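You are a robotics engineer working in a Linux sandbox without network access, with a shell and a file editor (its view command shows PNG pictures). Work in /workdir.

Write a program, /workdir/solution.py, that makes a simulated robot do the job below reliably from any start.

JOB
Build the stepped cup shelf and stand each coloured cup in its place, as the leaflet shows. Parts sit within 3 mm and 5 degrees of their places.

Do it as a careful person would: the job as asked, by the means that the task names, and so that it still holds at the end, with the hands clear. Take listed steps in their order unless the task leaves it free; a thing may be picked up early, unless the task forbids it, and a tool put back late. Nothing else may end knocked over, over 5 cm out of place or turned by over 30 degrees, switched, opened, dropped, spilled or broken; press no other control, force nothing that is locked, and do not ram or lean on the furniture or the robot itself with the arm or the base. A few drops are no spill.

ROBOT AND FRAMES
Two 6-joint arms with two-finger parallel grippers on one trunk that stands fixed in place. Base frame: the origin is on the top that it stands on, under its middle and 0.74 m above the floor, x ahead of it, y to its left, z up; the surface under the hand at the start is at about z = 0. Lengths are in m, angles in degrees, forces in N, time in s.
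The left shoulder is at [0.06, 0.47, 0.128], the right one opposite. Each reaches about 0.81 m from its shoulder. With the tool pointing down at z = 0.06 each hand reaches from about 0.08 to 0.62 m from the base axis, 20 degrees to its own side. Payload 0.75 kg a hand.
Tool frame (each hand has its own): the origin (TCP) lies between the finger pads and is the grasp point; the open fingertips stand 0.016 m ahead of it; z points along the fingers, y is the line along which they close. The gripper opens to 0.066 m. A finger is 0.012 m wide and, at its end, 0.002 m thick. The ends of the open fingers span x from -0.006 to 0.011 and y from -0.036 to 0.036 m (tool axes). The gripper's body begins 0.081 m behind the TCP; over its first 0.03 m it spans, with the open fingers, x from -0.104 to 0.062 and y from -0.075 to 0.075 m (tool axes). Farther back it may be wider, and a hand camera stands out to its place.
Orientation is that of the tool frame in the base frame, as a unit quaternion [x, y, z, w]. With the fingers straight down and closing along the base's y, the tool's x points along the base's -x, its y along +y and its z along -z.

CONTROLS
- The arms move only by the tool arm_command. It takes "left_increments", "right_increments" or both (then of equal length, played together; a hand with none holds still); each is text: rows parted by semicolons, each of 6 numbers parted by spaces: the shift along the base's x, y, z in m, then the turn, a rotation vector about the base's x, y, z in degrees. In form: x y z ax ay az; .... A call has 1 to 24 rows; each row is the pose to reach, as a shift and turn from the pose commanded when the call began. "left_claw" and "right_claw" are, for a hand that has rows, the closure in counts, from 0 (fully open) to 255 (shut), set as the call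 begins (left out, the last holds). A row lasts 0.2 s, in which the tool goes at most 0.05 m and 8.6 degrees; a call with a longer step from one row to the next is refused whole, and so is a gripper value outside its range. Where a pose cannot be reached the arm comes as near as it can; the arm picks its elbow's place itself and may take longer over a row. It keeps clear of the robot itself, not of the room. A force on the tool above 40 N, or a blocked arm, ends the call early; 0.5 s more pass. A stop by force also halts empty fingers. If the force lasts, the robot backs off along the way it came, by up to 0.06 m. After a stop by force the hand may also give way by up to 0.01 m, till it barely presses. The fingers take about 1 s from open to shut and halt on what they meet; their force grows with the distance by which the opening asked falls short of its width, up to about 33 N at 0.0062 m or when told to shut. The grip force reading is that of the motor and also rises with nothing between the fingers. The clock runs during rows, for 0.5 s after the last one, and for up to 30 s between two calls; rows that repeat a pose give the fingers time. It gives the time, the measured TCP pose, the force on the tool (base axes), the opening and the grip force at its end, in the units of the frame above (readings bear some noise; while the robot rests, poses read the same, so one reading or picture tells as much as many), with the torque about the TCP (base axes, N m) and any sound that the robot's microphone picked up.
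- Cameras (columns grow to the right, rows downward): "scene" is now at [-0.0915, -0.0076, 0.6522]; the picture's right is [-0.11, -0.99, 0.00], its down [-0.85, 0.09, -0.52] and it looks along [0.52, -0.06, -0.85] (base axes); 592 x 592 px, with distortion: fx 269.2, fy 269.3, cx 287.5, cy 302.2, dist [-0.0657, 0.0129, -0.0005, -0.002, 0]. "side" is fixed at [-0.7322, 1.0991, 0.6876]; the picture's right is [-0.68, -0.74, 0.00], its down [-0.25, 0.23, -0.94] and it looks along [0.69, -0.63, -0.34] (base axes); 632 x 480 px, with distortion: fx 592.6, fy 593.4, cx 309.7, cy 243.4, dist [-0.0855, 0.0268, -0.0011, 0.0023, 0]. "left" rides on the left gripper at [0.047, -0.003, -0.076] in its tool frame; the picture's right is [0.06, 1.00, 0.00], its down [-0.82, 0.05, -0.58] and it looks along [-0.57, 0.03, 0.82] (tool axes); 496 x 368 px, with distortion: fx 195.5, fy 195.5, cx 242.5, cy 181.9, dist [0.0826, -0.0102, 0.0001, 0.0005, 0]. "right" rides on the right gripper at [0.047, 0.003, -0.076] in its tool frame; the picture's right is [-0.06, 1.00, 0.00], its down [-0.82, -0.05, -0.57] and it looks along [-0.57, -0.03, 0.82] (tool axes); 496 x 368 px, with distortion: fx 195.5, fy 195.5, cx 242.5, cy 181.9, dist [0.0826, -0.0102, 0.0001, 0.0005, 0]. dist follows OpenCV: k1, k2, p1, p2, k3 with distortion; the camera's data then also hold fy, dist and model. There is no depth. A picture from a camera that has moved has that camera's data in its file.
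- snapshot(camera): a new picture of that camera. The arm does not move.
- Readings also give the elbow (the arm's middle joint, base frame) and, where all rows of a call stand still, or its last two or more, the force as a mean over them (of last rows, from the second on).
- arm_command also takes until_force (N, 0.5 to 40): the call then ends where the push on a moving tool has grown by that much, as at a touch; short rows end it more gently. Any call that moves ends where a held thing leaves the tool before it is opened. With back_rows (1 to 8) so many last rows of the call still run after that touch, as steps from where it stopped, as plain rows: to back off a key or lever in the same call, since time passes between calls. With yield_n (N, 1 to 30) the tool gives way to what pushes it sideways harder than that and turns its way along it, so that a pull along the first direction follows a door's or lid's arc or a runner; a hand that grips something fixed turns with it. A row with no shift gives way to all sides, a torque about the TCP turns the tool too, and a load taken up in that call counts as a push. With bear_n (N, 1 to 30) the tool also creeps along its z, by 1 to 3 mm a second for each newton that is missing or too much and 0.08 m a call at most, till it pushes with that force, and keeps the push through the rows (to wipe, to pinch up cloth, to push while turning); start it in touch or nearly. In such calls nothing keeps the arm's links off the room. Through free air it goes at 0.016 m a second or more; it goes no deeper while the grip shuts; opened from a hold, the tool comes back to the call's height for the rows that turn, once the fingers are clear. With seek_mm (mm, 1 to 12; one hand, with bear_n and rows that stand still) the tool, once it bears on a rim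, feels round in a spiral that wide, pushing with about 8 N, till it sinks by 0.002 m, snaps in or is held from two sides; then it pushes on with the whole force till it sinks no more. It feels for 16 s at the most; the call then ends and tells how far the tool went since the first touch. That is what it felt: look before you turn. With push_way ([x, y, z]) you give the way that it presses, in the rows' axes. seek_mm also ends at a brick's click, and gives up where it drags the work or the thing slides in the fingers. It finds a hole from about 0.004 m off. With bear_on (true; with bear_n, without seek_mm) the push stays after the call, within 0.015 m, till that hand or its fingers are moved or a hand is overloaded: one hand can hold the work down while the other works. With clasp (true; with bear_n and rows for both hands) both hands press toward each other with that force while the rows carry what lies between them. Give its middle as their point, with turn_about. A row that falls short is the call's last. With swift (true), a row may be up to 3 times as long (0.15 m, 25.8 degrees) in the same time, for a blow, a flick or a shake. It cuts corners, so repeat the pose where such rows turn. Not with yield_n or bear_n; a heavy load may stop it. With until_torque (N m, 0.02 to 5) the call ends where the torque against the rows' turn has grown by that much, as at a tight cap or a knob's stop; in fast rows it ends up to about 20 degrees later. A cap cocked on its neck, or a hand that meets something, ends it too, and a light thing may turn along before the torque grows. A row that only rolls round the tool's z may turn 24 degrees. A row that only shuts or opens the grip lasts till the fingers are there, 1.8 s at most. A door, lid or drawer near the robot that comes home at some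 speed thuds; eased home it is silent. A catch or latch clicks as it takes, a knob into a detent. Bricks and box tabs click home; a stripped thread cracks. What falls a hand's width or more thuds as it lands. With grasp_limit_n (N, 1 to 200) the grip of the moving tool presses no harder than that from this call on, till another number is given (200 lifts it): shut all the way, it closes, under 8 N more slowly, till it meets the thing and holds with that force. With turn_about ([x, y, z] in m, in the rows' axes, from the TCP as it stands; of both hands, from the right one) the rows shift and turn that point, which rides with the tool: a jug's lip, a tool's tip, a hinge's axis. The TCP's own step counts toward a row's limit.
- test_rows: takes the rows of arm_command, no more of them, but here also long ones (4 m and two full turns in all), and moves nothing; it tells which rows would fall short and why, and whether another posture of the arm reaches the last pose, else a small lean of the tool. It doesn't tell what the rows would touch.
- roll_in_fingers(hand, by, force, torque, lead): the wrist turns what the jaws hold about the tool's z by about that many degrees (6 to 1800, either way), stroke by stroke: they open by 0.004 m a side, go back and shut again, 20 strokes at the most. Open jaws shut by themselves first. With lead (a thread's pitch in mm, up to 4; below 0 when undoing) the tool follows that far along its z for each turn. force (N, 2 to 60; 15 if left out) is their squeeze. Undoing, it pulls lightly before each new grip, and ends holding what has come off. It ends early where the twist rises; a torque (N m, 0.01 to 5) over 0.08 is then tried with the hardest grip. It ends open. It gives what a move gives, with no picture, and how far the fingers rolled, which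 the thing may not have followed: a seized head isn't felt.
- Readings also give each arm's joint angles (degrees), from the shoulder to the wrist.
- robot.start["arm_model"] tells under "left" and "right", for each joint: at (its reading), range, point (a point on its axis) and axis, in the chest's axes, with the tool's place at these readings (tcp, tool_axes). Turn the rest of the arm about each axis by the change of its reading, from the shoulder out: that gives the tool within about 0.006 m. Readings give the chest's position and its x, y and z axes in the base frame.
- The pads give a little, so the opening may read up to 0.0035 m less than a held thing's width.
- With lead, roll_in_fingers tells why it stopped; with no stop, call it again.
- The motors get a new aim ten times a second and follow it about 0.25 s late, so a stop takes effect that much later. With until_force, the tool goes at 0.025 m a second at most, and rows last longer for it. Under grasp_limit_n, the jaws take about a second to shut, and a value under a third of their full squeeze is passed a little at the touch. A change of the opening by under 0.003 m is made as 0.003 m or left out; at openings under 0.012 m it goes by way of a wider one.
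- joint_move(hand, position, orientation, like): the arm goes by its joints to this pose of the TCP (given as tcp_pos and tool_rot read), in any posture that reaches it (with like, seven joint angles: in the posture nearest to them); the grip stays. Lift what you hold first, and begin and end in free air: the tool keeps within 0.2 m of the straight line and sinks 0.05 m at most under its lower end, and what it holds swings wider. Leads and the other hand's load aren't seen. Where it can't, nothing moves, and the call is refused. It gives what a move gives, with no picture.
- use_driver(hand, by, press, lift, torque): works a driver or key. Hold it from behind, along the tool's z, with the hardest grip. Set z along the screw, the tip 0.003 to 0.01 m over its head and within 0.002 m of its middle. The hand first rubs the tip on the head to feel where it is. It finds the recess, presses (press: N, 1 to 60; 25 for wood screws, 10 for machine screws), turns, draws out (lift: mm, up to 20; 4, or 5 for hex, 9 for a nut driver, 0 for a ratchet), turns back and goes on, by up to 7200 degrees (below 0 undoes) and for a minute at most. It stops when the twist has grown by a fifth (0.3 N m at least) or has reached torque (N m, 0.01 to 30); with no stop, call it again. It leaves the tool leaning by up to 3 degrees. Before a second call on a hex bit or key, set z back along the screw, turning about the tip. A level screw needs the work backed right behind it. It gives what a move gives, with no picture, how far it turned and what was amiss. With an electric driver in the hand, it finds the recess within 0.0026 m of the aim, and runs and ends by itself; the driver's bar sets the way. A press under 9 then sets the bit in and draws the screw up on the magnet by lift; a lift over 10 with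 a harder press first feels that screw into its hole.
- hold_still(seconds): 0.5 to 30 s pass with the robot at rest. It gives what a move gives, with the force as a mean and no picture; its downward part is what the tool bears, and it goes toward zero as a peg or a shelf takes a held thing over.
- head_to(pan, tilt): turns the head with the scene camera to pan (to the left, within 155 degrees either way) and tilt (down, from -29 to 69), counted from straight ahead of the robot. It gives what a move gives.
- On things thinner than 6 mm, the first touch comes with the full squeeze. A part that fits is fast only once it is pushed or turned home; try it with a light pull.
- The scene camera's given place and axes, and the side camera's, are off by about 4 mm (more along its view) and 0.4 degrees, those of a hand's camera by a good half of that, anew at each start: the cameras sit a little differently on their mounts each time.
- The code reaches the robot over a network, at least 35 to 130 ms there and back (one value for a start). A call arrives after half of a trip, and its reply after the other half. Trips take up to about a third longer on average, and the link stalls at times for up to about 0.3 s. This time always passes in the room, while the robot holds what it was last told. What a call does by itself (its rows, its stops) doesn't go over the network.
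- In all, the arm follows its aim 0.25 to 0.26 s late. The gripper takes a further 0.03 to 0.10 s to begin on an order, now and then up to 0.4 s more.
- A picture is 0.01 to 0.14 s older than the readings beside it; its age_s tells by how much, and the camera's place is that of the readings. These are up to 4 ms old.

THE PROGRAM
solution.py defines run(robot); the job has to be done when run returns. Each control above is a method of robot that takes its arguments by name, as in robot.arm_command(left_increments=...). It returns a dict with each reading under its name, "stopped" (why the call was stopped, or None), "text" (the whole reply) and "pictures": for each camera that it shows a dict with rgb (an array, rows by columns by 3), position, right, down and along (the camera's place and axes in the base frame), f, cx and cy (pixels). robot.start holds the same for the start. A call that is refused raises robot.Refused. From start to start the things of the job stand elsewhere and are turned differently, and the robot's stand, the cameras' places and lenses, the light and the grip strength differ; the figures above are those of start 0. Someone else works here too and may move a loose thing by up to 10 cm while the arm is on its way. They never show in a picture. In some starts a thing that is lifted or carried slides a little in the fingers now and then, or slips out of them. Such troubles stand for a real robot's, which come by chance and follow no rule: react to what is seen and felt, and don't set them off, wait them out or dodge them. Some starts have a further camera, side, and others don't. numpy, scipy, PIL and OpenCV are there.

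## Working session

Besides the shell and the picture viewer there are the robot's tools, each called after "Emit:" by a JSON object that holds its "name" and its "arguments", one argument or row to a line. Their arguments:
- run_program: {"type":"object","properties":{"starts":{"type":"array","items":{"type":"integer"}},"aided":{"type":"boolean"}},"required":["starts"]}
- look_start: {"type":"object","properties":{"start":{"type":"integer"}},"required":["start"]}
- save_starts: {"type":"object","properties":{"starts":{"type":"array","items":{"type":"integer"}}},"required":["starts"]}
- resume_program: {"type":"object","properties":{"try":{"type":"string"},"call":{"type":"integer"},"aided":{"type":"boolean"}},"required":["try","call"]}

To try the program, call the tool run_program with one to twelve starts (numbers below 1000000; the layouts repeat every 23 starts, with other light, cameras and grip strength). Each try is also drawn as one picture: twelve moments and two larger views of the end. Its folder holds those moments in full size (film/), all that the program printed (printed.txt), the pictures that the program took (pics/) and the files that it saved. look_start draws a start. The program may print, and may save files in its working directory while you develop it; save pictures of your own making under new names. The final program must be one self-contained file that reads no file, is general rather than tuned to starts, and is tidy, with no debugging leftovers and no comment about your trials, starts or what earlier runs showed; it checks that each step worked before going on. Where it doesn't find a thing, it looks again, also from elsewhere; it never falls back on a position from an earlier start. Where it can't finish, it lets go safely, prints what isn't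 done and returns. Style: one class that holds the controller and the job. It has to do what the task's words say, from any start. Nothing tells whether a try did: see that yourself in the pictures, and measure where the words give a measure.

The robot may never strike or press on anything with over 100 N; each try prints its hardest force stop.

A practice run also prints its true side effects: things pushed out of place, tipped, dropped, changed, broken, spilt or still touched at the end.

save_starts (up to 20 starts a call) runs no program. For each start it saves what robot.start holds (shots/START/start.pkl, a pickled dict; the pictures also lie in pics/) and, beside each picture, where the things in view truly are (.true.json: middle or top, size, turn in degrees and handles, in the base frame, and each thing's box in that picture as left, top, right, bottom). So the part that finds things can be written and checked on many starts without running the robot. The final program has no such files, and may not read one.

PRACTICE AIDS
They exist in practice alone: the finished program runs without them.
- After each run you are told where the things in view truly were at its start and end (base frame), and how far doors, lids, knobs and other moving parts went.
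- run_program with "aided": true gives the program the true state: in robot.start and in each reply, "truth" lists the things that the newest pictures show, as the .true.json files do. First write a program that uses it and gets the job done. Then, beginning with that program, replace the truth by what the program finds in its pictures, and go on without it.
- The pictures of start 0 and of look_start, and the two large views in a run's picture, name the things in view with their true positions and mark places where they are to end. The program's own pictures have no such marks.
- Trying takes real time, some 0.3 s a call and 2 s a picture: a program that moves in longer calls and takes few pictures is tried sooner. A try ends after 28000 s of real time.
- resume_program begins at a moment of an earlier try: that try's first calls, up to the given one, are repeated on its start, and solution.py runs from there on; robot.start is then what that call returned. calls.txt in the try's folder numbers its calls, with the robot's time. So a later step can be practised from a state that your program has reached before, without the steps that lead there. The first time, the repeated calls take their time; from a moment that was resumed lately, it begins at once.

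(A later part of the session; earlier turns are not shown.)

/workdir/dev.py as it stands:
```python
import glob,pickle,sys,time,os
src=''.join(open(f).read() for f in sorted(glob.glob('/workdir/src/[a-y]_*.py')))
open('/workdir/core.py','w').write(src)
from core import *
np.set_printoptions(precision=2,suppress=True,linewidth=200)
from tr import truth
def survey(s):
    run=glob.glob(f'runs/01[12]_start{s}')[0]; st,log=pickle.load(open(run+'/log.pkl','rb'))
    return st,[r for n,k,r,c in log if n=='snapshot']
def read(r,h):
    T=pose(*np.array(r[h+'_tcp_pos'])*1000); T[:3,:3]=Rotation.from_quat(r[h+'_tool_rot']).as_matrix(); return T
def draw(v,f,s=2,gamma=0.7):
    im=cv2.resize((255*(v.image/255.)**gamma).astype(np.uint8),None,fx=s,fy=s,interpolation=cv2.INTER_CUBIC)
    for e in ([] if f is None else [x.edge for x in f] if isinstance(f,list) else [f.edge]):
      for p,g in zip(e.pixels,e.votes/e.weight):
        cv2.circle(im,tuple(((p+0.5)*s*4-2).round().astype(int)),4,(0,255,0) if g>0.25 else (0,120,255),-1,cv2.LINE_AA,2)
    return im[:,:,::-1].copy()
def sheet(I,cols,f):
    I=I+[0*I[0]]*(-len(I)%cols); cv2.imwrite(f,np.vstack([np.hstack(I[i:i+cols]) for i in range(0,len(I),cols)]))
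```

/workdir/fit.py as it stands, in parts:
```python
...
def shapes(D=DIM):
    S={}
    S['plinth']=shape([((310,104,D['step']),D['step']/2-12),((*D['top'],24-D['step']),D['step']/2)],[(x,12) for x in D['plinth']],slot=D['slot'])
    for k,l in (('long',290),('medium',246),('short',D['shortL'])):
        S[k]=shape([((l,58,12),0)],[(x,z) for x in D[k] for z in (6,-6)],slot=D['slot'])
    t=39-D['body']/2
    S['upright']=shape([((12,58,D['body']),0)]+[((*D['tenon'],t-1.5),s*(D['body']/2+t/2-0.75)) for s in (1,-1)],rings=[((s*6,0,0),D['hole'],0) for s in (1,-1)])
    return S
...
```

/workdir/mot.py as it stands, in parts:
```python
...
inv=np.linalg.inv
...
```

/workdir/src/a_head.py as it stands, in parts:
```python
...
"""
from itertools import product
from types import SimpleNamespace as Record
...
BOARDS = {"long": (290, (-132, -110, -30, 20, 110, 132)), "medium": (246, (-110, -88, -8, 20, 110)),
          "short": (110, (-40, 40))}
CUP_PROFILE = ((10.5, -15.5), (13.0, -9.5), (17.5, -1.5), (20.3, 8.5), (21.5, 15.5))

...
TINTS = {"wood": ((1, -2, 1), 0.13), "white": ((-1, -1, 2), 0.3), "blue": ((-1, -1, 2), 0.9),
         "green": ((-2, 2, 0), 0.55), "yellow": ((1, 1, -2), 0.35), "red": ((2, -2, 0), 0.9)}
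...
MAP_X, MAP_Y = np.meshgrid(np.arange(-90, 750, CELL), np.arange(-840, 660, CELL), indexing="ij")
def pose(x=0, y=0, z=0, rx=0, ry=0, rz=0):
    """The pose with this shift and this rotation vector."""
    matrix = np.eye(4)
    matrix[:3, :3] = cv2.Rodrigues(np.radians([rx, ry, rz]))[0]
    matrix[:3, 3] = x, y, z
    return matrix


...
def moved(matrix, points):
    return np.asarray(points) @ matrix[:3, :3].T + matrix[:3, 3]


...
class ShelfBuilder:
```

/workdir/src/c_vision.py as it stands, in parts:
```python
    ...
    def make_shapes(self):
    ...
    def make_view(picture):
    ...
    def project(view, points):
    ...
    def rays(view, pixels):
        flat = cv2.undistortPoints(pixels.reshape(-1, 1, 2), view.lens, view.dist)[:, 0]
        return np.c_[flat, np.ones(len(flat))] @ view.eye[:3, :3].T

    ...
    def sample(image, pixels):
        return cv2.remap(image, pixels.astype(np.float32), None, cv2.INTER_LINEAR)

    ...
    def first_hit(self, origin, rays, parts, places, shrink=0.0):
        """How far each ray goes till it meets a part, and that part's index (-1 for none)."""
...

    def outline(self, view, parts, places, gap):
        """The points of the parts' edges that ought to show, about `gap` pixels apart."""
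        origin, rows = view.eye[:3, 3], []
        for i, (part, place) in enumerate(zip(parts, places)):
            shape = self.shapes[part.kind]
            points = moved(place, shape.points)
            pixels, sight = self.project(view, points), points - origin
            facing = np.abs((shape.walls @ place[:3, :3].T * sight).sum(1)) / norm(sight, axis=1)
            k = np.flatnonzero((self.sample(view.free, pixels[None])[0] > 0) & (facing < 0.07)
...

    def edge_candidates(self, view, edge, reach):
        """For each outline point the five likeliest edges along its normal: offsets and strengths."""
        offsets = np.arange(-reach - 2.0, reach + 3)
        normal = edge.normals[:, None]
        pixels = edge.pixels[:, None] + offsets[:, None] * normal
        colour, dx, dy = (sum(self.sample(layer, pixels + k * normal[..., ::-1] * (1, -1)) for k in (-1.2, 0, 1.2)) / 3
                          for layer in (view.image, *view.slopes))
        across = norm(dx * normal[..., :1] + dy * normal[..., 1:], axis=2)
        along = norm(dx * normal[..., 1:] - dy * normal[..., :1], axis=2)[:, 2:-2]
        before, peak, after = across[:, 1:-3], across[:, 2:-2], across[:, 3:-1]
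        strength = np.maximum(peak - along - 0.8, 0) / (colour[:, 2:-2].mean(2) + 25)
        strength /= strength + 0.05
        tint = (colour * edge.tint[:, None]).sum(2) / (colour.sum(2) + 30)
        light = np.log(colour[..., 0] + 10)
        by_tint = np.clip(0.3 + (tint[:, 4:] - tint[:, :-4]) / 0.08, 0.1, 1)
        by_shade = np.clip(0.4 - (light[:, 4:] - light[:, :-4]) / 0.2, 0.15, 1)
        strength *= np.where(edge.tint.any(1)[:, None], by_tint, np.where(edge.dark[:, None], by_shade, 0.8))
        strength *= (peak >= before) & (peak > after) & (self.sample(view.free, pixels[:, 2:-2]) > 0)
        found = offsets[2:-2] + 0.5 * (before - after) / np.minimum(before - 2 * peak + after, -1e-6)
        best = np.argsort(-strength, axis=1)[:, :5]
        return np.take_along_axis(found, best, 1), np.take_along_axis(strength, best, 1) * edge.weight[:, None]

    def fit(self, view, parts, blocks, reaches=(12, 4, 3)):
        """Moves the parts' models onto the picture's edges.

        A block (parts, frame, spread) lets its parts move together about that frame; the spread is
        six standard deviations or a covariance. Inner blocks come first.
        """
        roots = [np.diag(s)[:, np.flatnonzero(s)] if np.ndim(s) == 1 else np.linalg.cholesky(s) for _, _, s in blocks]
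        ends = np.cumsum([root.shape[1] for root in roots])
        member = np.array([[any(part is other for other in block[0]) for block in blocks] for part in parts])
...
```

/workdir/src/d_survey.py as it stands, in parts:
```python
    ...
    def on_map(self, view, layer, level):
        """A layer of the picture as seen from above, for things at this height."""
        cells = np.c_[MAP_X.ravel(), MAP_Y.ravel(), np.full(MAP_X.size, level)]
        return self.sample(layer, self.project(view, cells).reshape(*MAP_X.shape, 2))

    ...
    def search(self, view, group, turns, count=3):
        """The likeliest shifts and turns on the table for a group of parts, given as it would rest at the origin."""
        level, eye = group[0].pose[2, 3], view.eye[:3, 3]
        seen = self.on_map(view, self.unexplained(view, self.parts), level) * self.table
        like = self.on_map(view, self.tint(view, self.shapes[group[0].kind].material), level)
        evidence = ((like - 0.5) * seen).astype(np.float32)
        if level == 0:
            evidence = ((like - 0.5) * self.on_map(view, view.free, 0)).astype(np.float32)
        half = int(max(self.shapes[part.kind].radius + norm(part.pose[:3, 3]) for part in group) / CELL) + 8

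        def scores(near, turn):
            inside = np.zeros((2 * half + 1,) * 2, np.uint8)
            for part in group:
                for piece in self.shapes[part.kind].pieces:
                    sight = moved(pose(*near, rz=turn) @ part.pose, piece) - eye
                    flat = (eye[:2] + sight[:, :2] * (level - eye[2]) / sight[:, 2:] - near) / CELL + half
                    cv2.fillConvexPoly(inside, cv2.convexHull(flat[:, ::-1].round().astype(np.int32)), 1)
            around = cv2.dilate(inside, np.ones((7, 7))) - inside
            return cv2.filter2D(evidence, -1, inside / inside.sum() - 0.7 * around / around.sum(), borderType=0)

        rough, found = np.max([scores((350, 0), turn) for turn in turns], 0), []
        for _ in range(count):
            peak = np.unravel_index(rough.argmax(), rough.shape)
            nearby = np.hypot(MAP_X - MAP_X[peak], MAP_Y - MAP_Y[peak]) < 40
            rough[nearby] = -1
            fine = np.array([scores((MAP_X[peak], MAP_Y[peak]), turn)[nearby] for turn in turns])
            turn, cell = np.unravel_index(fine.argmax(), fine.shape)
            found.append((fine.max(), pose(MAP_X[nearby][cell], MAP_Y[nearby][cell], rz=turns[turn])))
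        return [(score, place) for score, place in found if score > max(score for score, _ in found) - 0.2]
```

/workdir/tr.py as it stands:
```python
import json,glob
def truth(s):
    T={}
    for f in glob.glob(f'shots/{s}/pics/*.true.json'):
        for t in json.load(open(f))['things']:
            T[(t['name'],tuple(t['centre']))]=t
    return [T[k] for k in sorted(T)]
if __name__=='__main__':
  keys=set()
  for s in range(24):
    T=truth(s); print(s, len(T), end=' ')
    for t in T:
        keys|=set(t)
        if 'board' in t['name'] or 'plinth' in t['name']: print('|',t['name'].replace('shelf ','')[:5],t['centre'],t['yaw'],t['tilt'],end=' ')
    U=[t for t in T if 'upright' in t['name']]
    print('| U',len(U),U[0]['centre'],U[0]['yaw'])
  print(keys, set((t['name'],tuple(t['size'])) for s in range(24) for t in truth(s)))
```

View /workdir/v/a.png

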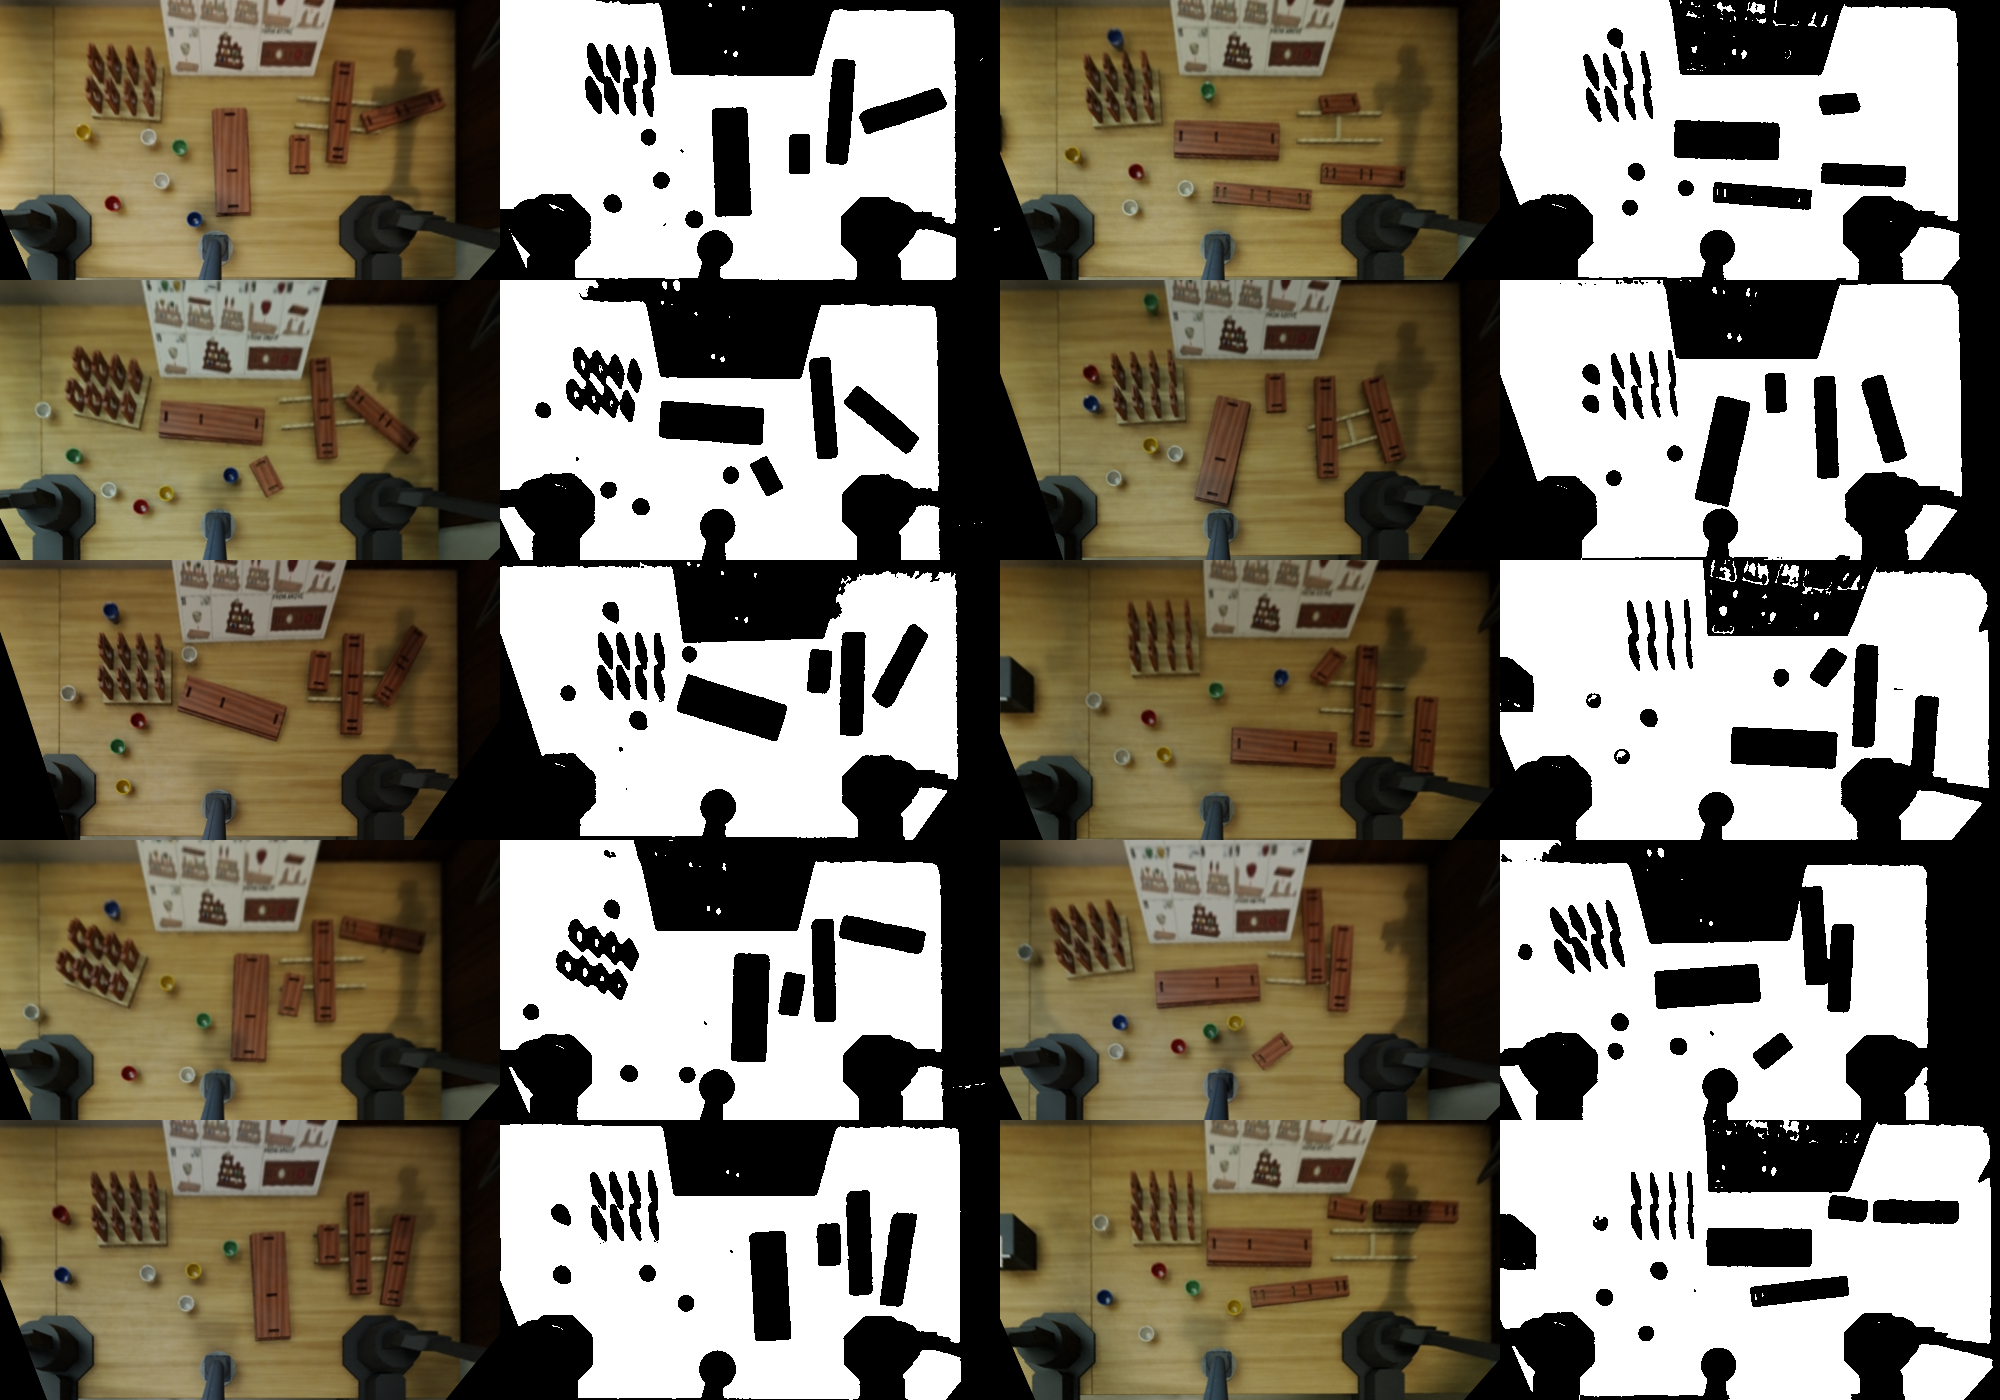

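```bash
cd /workdir && python3 - <<'E'
s=open('src/c_vision.py').read()
a=s.index('    def outline(')
b=s.index('    def edge_candidates(')
s=s[:a]+'''    def outline(self, view, parts, places):
        """The points of the parts' edges that ought to show, about four pixels apart."""
        origin, rows = view.eye[:3, 3], []
        for i, (part, place) in enumerate(zip(parts, places)):
            shape = self.shapes[part.kind]
            points = moved(place, shape.points)
            pixels, sight = self.project(view, points), points - origin
            facing = np.abs((shape.walls @ place[:3, :3].T * sight).sum(1)) / norm(sight, axis=1)
            k = np.flatnonzero((self.sample(view.free, pixels[None])[0] > 0) & (facing < 0.07)
                               & (sight @ view.eye[:3, 2] > 20))
            along = self.project(view, points[k] + shape.tangents[k] @ place[:3, :3].T) - pixels[k]
            step = norm(along, axis=1) + 1e-9
            keep = np.diff(np.r_[0, np.cumsum(step)] // 4) > 0
            rows.append(np.c_[points[k], pixels[k], along[:, ::-1] * (1, -1) / step[:, None],
                              np.full(len(k), i), shape.dark[k]][keep])
        others = self.without(*parts)
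        parts, places, rows = [*parts, *others], [*places, *(part.pose for part in others)], np.vstack(rows)
        rows = rows[self.first_hit(origin, rows[:, :3] - origin, parts, places, 0.3)[0] > 1]
        if len(rows) < 8:
            return None
        edge = Record(points=rows[:, :3], pixels=rows[:, 3:5], normals=rows[:, 5:7], part=rows[:, 7].astype(int),
                      dark=rows[:, 8] > 0, weight=np.ones(len(rows)))
        materials = np.array([str(self.shapes[part.kind].material) for part in parts] + [""])
        sides = [materials[self.first_hit(origin, self.rays(view, edge.pixels + side * edge.normals), parts, places)[1]]
                 == materials[edge.part] for side in (0.7, -0.7)]
        tints = np.array([TINTS[name][0] if name in TINTS else (0, 0, 0) for name in materials])
        edge.tint = tints[edge.part] * (sides[0].astype(int) - sides[1])[:, None]
        # Edges that lie side by side blur into one and count for less.
        i, j = cKDTree(edge.pixels).query_pairs(3.6, output_type="ndarray").T
        apart = np.abs(((edge.pixels[i] - edge.pixels[j]) * edge.normals[i]).sum(1))
        crowded = (np.abs((edge.normals[i] * edge.normals[j]).sum(1)) > 0.9) & (apart > 0.5) & (apart < 2.8)
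        edge.weight[i[crowded]] = edge.weight[j[crowded]] = 0.3
        return edge

'''+s[b:]
a=s.index('    def fit(')
s=s[:a]+'''    def fit(self, view, parts, blocks):
        """Moves the parts' models, as one body, onto the picture's edges.

        A block (frame, root) is a way in which they may move: a shift and a turn in that frame,
        which is the root times a vector of independent unknowns of unit spread.
        """
        def motions(state):
            return [frame @ pose(*root @ state) @ inv(frame) for frame, root in blocks]

        def places(state):
            return [reduce(np.matmul, motions(state)) @ part.pose for part in parts]

        state, random, reach = np.zeros(blocks[0][1].shape[1]), np.random.default_rng(0), 30
        for stage, widest in enumerate((30, 6, 3)):
            edge = self.outline(view, parts, places(state))
            if edge is None:
                return Record(match=0, count=0, edge=None)
            pull = np.stack([((self.project(view, edge.points + 0.1 * axis) - edge.pixels) * edge.normals).sum(1) * 10
                             for axis in np.eye(3)], 1)
            slope = sum(np.c_[pull @ frame[:3, :3], np.radians(np.cross(edge.points - frame[:3, 3], pull))
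                              @ frame[:3, :3]] @ root for frame, root in blocks)
            reach = int(np.clip(2.5 * np.percentile(norm(slope, axis=1), 80), 3, widest))
            found, strength = self.edge_candidates(view, edge, reach)
            tries = np.tile(state, (1 if stage else 20 + 3 * reach, 1))
            tries[1:] += random.normal(size=tries[1:].shape) * random.uniform(0.3, 1.5, (len(tries) - 1, 1))
            for width in np.geomspace(max(reach / 3.5, 1), 0.7, 6 if stage else 10):
                votes = strength * np.exp(-0.5 * ((found - ((tries - state) @ slope.T)[..., None]) / width) ** 2)
                aim, weight = (votes * found).sum(2) / (votes.sum(2) + 1e-9), votes.max(2) / width ** 2
                certainty = slope.T * weight[:, None] @ slope + np.eye(len(state))
                tries = np.linalg.solve(certainty, ((weight * (aim + slope @ state)) @ slope)[..., None])[..., 0]
            votes = (strength * np.exp(-0.5 * (found - ((tries - state) @ slope.T)[..., None]) ** 2)).max(2)
            best = (votes.sum(1) - 0.5 * (tries ** 2).sum(1)).argmax()
            state = tries[best]
        edge.votes = votes[best]
        return Record(edge=edge, state=state, spread=inv(certainty[best]), motions=motions(state), places=places(state),
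                      count=edge.weight.sum(), match=edge.votes.sum() / max(edge.weight.sum(), 8))

    def refit(self, view, parts, doubt, frame=None):
        """Fits parts whose pose is known but for these six standard deviations."""
        if frame is None:
            frame = pose(*np.mean([part.pose[:3, 3] for part in parts], 0))
        return self.fit(view, parts, [(frame, np.diag(doubt))])

'''
s=s.replace(", random, reach = np.zeros(blocks[0][1].shape[1]), np.random.default_rng(0), 30",", random = np.zeros(blocks[0][1].shape[1]), np.random.default_rng(0)")
open('src/c_vision.py','w').write(s)
s=open('src/a_head.py').read()
s=s.replace("from itertools import product","from functools import reduce\nfrom itertools import product")
open('src/a_head.py','w').write(s)
s=open('src/d_survey.py').read()
s=s.replace('''        if level == 0:
            evidence = ((like - 0.5) * self.on_map(view, view.free, 0)).astype(np.float32)
''','')
s+='''
    def locate(self, view, group):
        """Looks for a group of parts anywhere on the table; sets their poses and tells whether it is there."""
        kind = group[0].kind
        turns = (0,) if kind in CUPS else range(-21, 22, 3) if kind == "leaflet" else range(0, 180, 5)
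        doubt = (5, 5, 6, 4, 4, 3) if kind in BOARDS else (5, 5, 3, 0.4, 0.4, 3)
        flips = (0, 180) if kind in ("plinth", "long", "medium") else (0,)
        found = []
        for (score, place), flip in product(self.search(view, group, turns), flips):
            trial = [Record(kind=part.kind, pose=place @ pose(rz=flip) @ part.pose) for part in group]
            result = self.refit(view, trial, doubt)
            found.append((score + result.match, score, result))
        self.note = [(round(float(s), 2), round(float(r.match), 2)) for _, s, r in sorted(found, key=lambda f: -f[0])]
        _, score, result = max(found, key=lambda entry: entry[0])
        for part, place in zip(group, result.places):
            part.pose = place
        return result

    def find_table(self, view):
        """Finds the table's far and right edges, beyond which walls may stand."""
        red, green, blue = np.moveaxis(self.on_map(view, view.image / (view.image.sum(2)[..., None] + 30), 0), 2, 0)
        bare = cv2.morphologyEx(np.uint8((green - blue > 0.085) & (red + blue < 2 * green - 0.04)), cv2.MORPH_OPEN, np.ones((9, 9)))
        _, labels, stats, _ = cv2.connectedComponentsWithStats(bare)
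        top = labels == 1 + stats[1:, cv2.CC_STAT_AREA].argmax()
        sides = ConvexHull(np.c_[MAP_X[top], MAP_Y[top]]).equations
        self.walls = sides[sides[:, 0] - sides[:, 1] > 0.5]
        self.table = (np.stack([MAP_X, MAP_Y], 2) @ self.walls[:, :2].T + self.walls[:, 2]).max(2) < 0

    def without(self, *parts):
        return [other for other in self.parts if all(other is not part for part in parts)]

'''
open('src/d_survey.py','w').write(s)
s=open('src/a_head.py').read()
s=s.replace("CUP_PROFILE =",'CUPS = ("blue", "red", "green", "yellow", "white")\nCUP_PROFILE =')
open('src/a_head.py','w').write(s)
E
cat > t11.py <<'E'
from dev import *
B=ShelfBuilder.__new__(ShelfBuilder); B.shapes=B.make_shapes()
I=[]
for s in map(int,sys.argv[1:]):
    t0=time.time()
    v=B.make_view(survey(s)[1][0]['pictures']['scene']); B.find_table(v)
    B.parts=[Record(kind='post',pose=pose()),Record(kind='foot',pose=pose(60,470)),Record(kind='foot',pose=pose(60,-470))]
    G=[[('leaflet',pose())],[('plinth',pose(z=12))],[('long',pose(z=12))],[('upright',pose(x,y,44)) for x in (-75,-25,25,75) for y in (-44,44)],[('medium',pose(z=12))],[('short',pose(z=10))]]+[[(c,pose(z=15.5))] for c in CUPS+('white',)]
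    F=[]; T=truth(s); out=f'{s}'
    for g in G:
        g=[Record(kind=k,pose=p) for k,p in g]; f=B.locate(v,g); B.parts+=g; F.append(f)
        d=min((g[0].pose[:3,3]-np.array(t['centre'])*1000 for t in T),key=norm)
        out+=f' |{g[0].kind[:3]} '+' '.join('%.2f/%.2f'%n for n in B.note[:2])+' e%.0f'%norm(d)
    print(out,'%.1fs'%(time.time()-t0)); I.append(draw(v,F,2)[220:900])
sheet(I[:4],2,'v/a.png')
E
python3 t11.py 0 1 13 15
```

```text
0 |lea 0.31/0.82 0.31/0.82 e250 |pli 0.69/0.63 0.70/0.61 e11 |lon 0.68/0.64 0.67/0.64 e9 |upr 0.51/0.46 0.36/0.46 e13 |med 0.65/0.59 0.66/0.58 e13 |sho 0.71/0.75 0.70/0.74 e175 |blu 0.54/0.70 e11 |red 0.48/0.66 0.30/0.58 e14 |gre 0.51/0.59 e12 |yel 0.52/0.52 e12 |whi 0.49/0.59 0.42/0.55 e13 |whi 0.42/0.55 0.30/0.22 e117 7.7s
1 |lea 0.32/0.83 0.32/0.42 e136 |pli 0.72/0.65 0.72/0.65 e6 |lon 0.68/0.73 0.68/0.64 e8 |upr 0.46/0.45 0.46/0.45 e7 |med 0.67/0.73 0.67/0.72 e9 |sho 0.62/0.57 0.62/0.57 e221 |blu 0.36/0.72 0.18/0.22 e9 |red 0.42/0.68 0.27/0.19 e5 |gre 0.47/0.65 0.29/0.72 e4 |yel 0.52/0.49 e6 |whi 0.48/0.59 0.42/0.58 e5 |whi 0.42/0.58 0.36/0.07 e105 7.8s
13 |lea 0.40/0.81 0.40/0.81 e232 |pli 0.71/0.57 0.71/0.57 e7 |lon 0.66/0.63 0.65/0.64 e8 |upr 0.57/0.43 e11 |med 0.63/0.65 0.62/0.65 e12 |sho 0.67/0.55 0.66/0.55 e117 |blu 0.38/0.43 e12 |red 0.43/0.63 0.30/0.20 e7 |gre 0.50/0.53 0.31/0.54 e6 |yel 0.31/0.59 0.43/0.30 e7 |whi 0.52/0.67 0.42/0.39 e5 |whi 0.42/0.39 0.35/0.27 e177 7.8s
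15 |lea 0.37/0.81 0.37/0.81 e145 |pli 0.73/0.63 0.73/0.63 e5 |lon 0.54/0.57 0.54/0.56 e6 |upr 0.48/0.44 0.29/0.15 e8 |med 0.62/0.68 0.63/0.67 e9 |sho 0.68/0.63 0.68/0.63 e139 |blu 0.47/0.62 e6 |red 0.45/0.70 0.31/0.23 e6 |gre 0.51/0.63 e6 |yel 0.49/0.55 0.31/0.61 e4 |whi 0.44/0.54 0.40/0.39 e6 |whi 0.40/0.39 0.34/0.07 e125 8.2s
```

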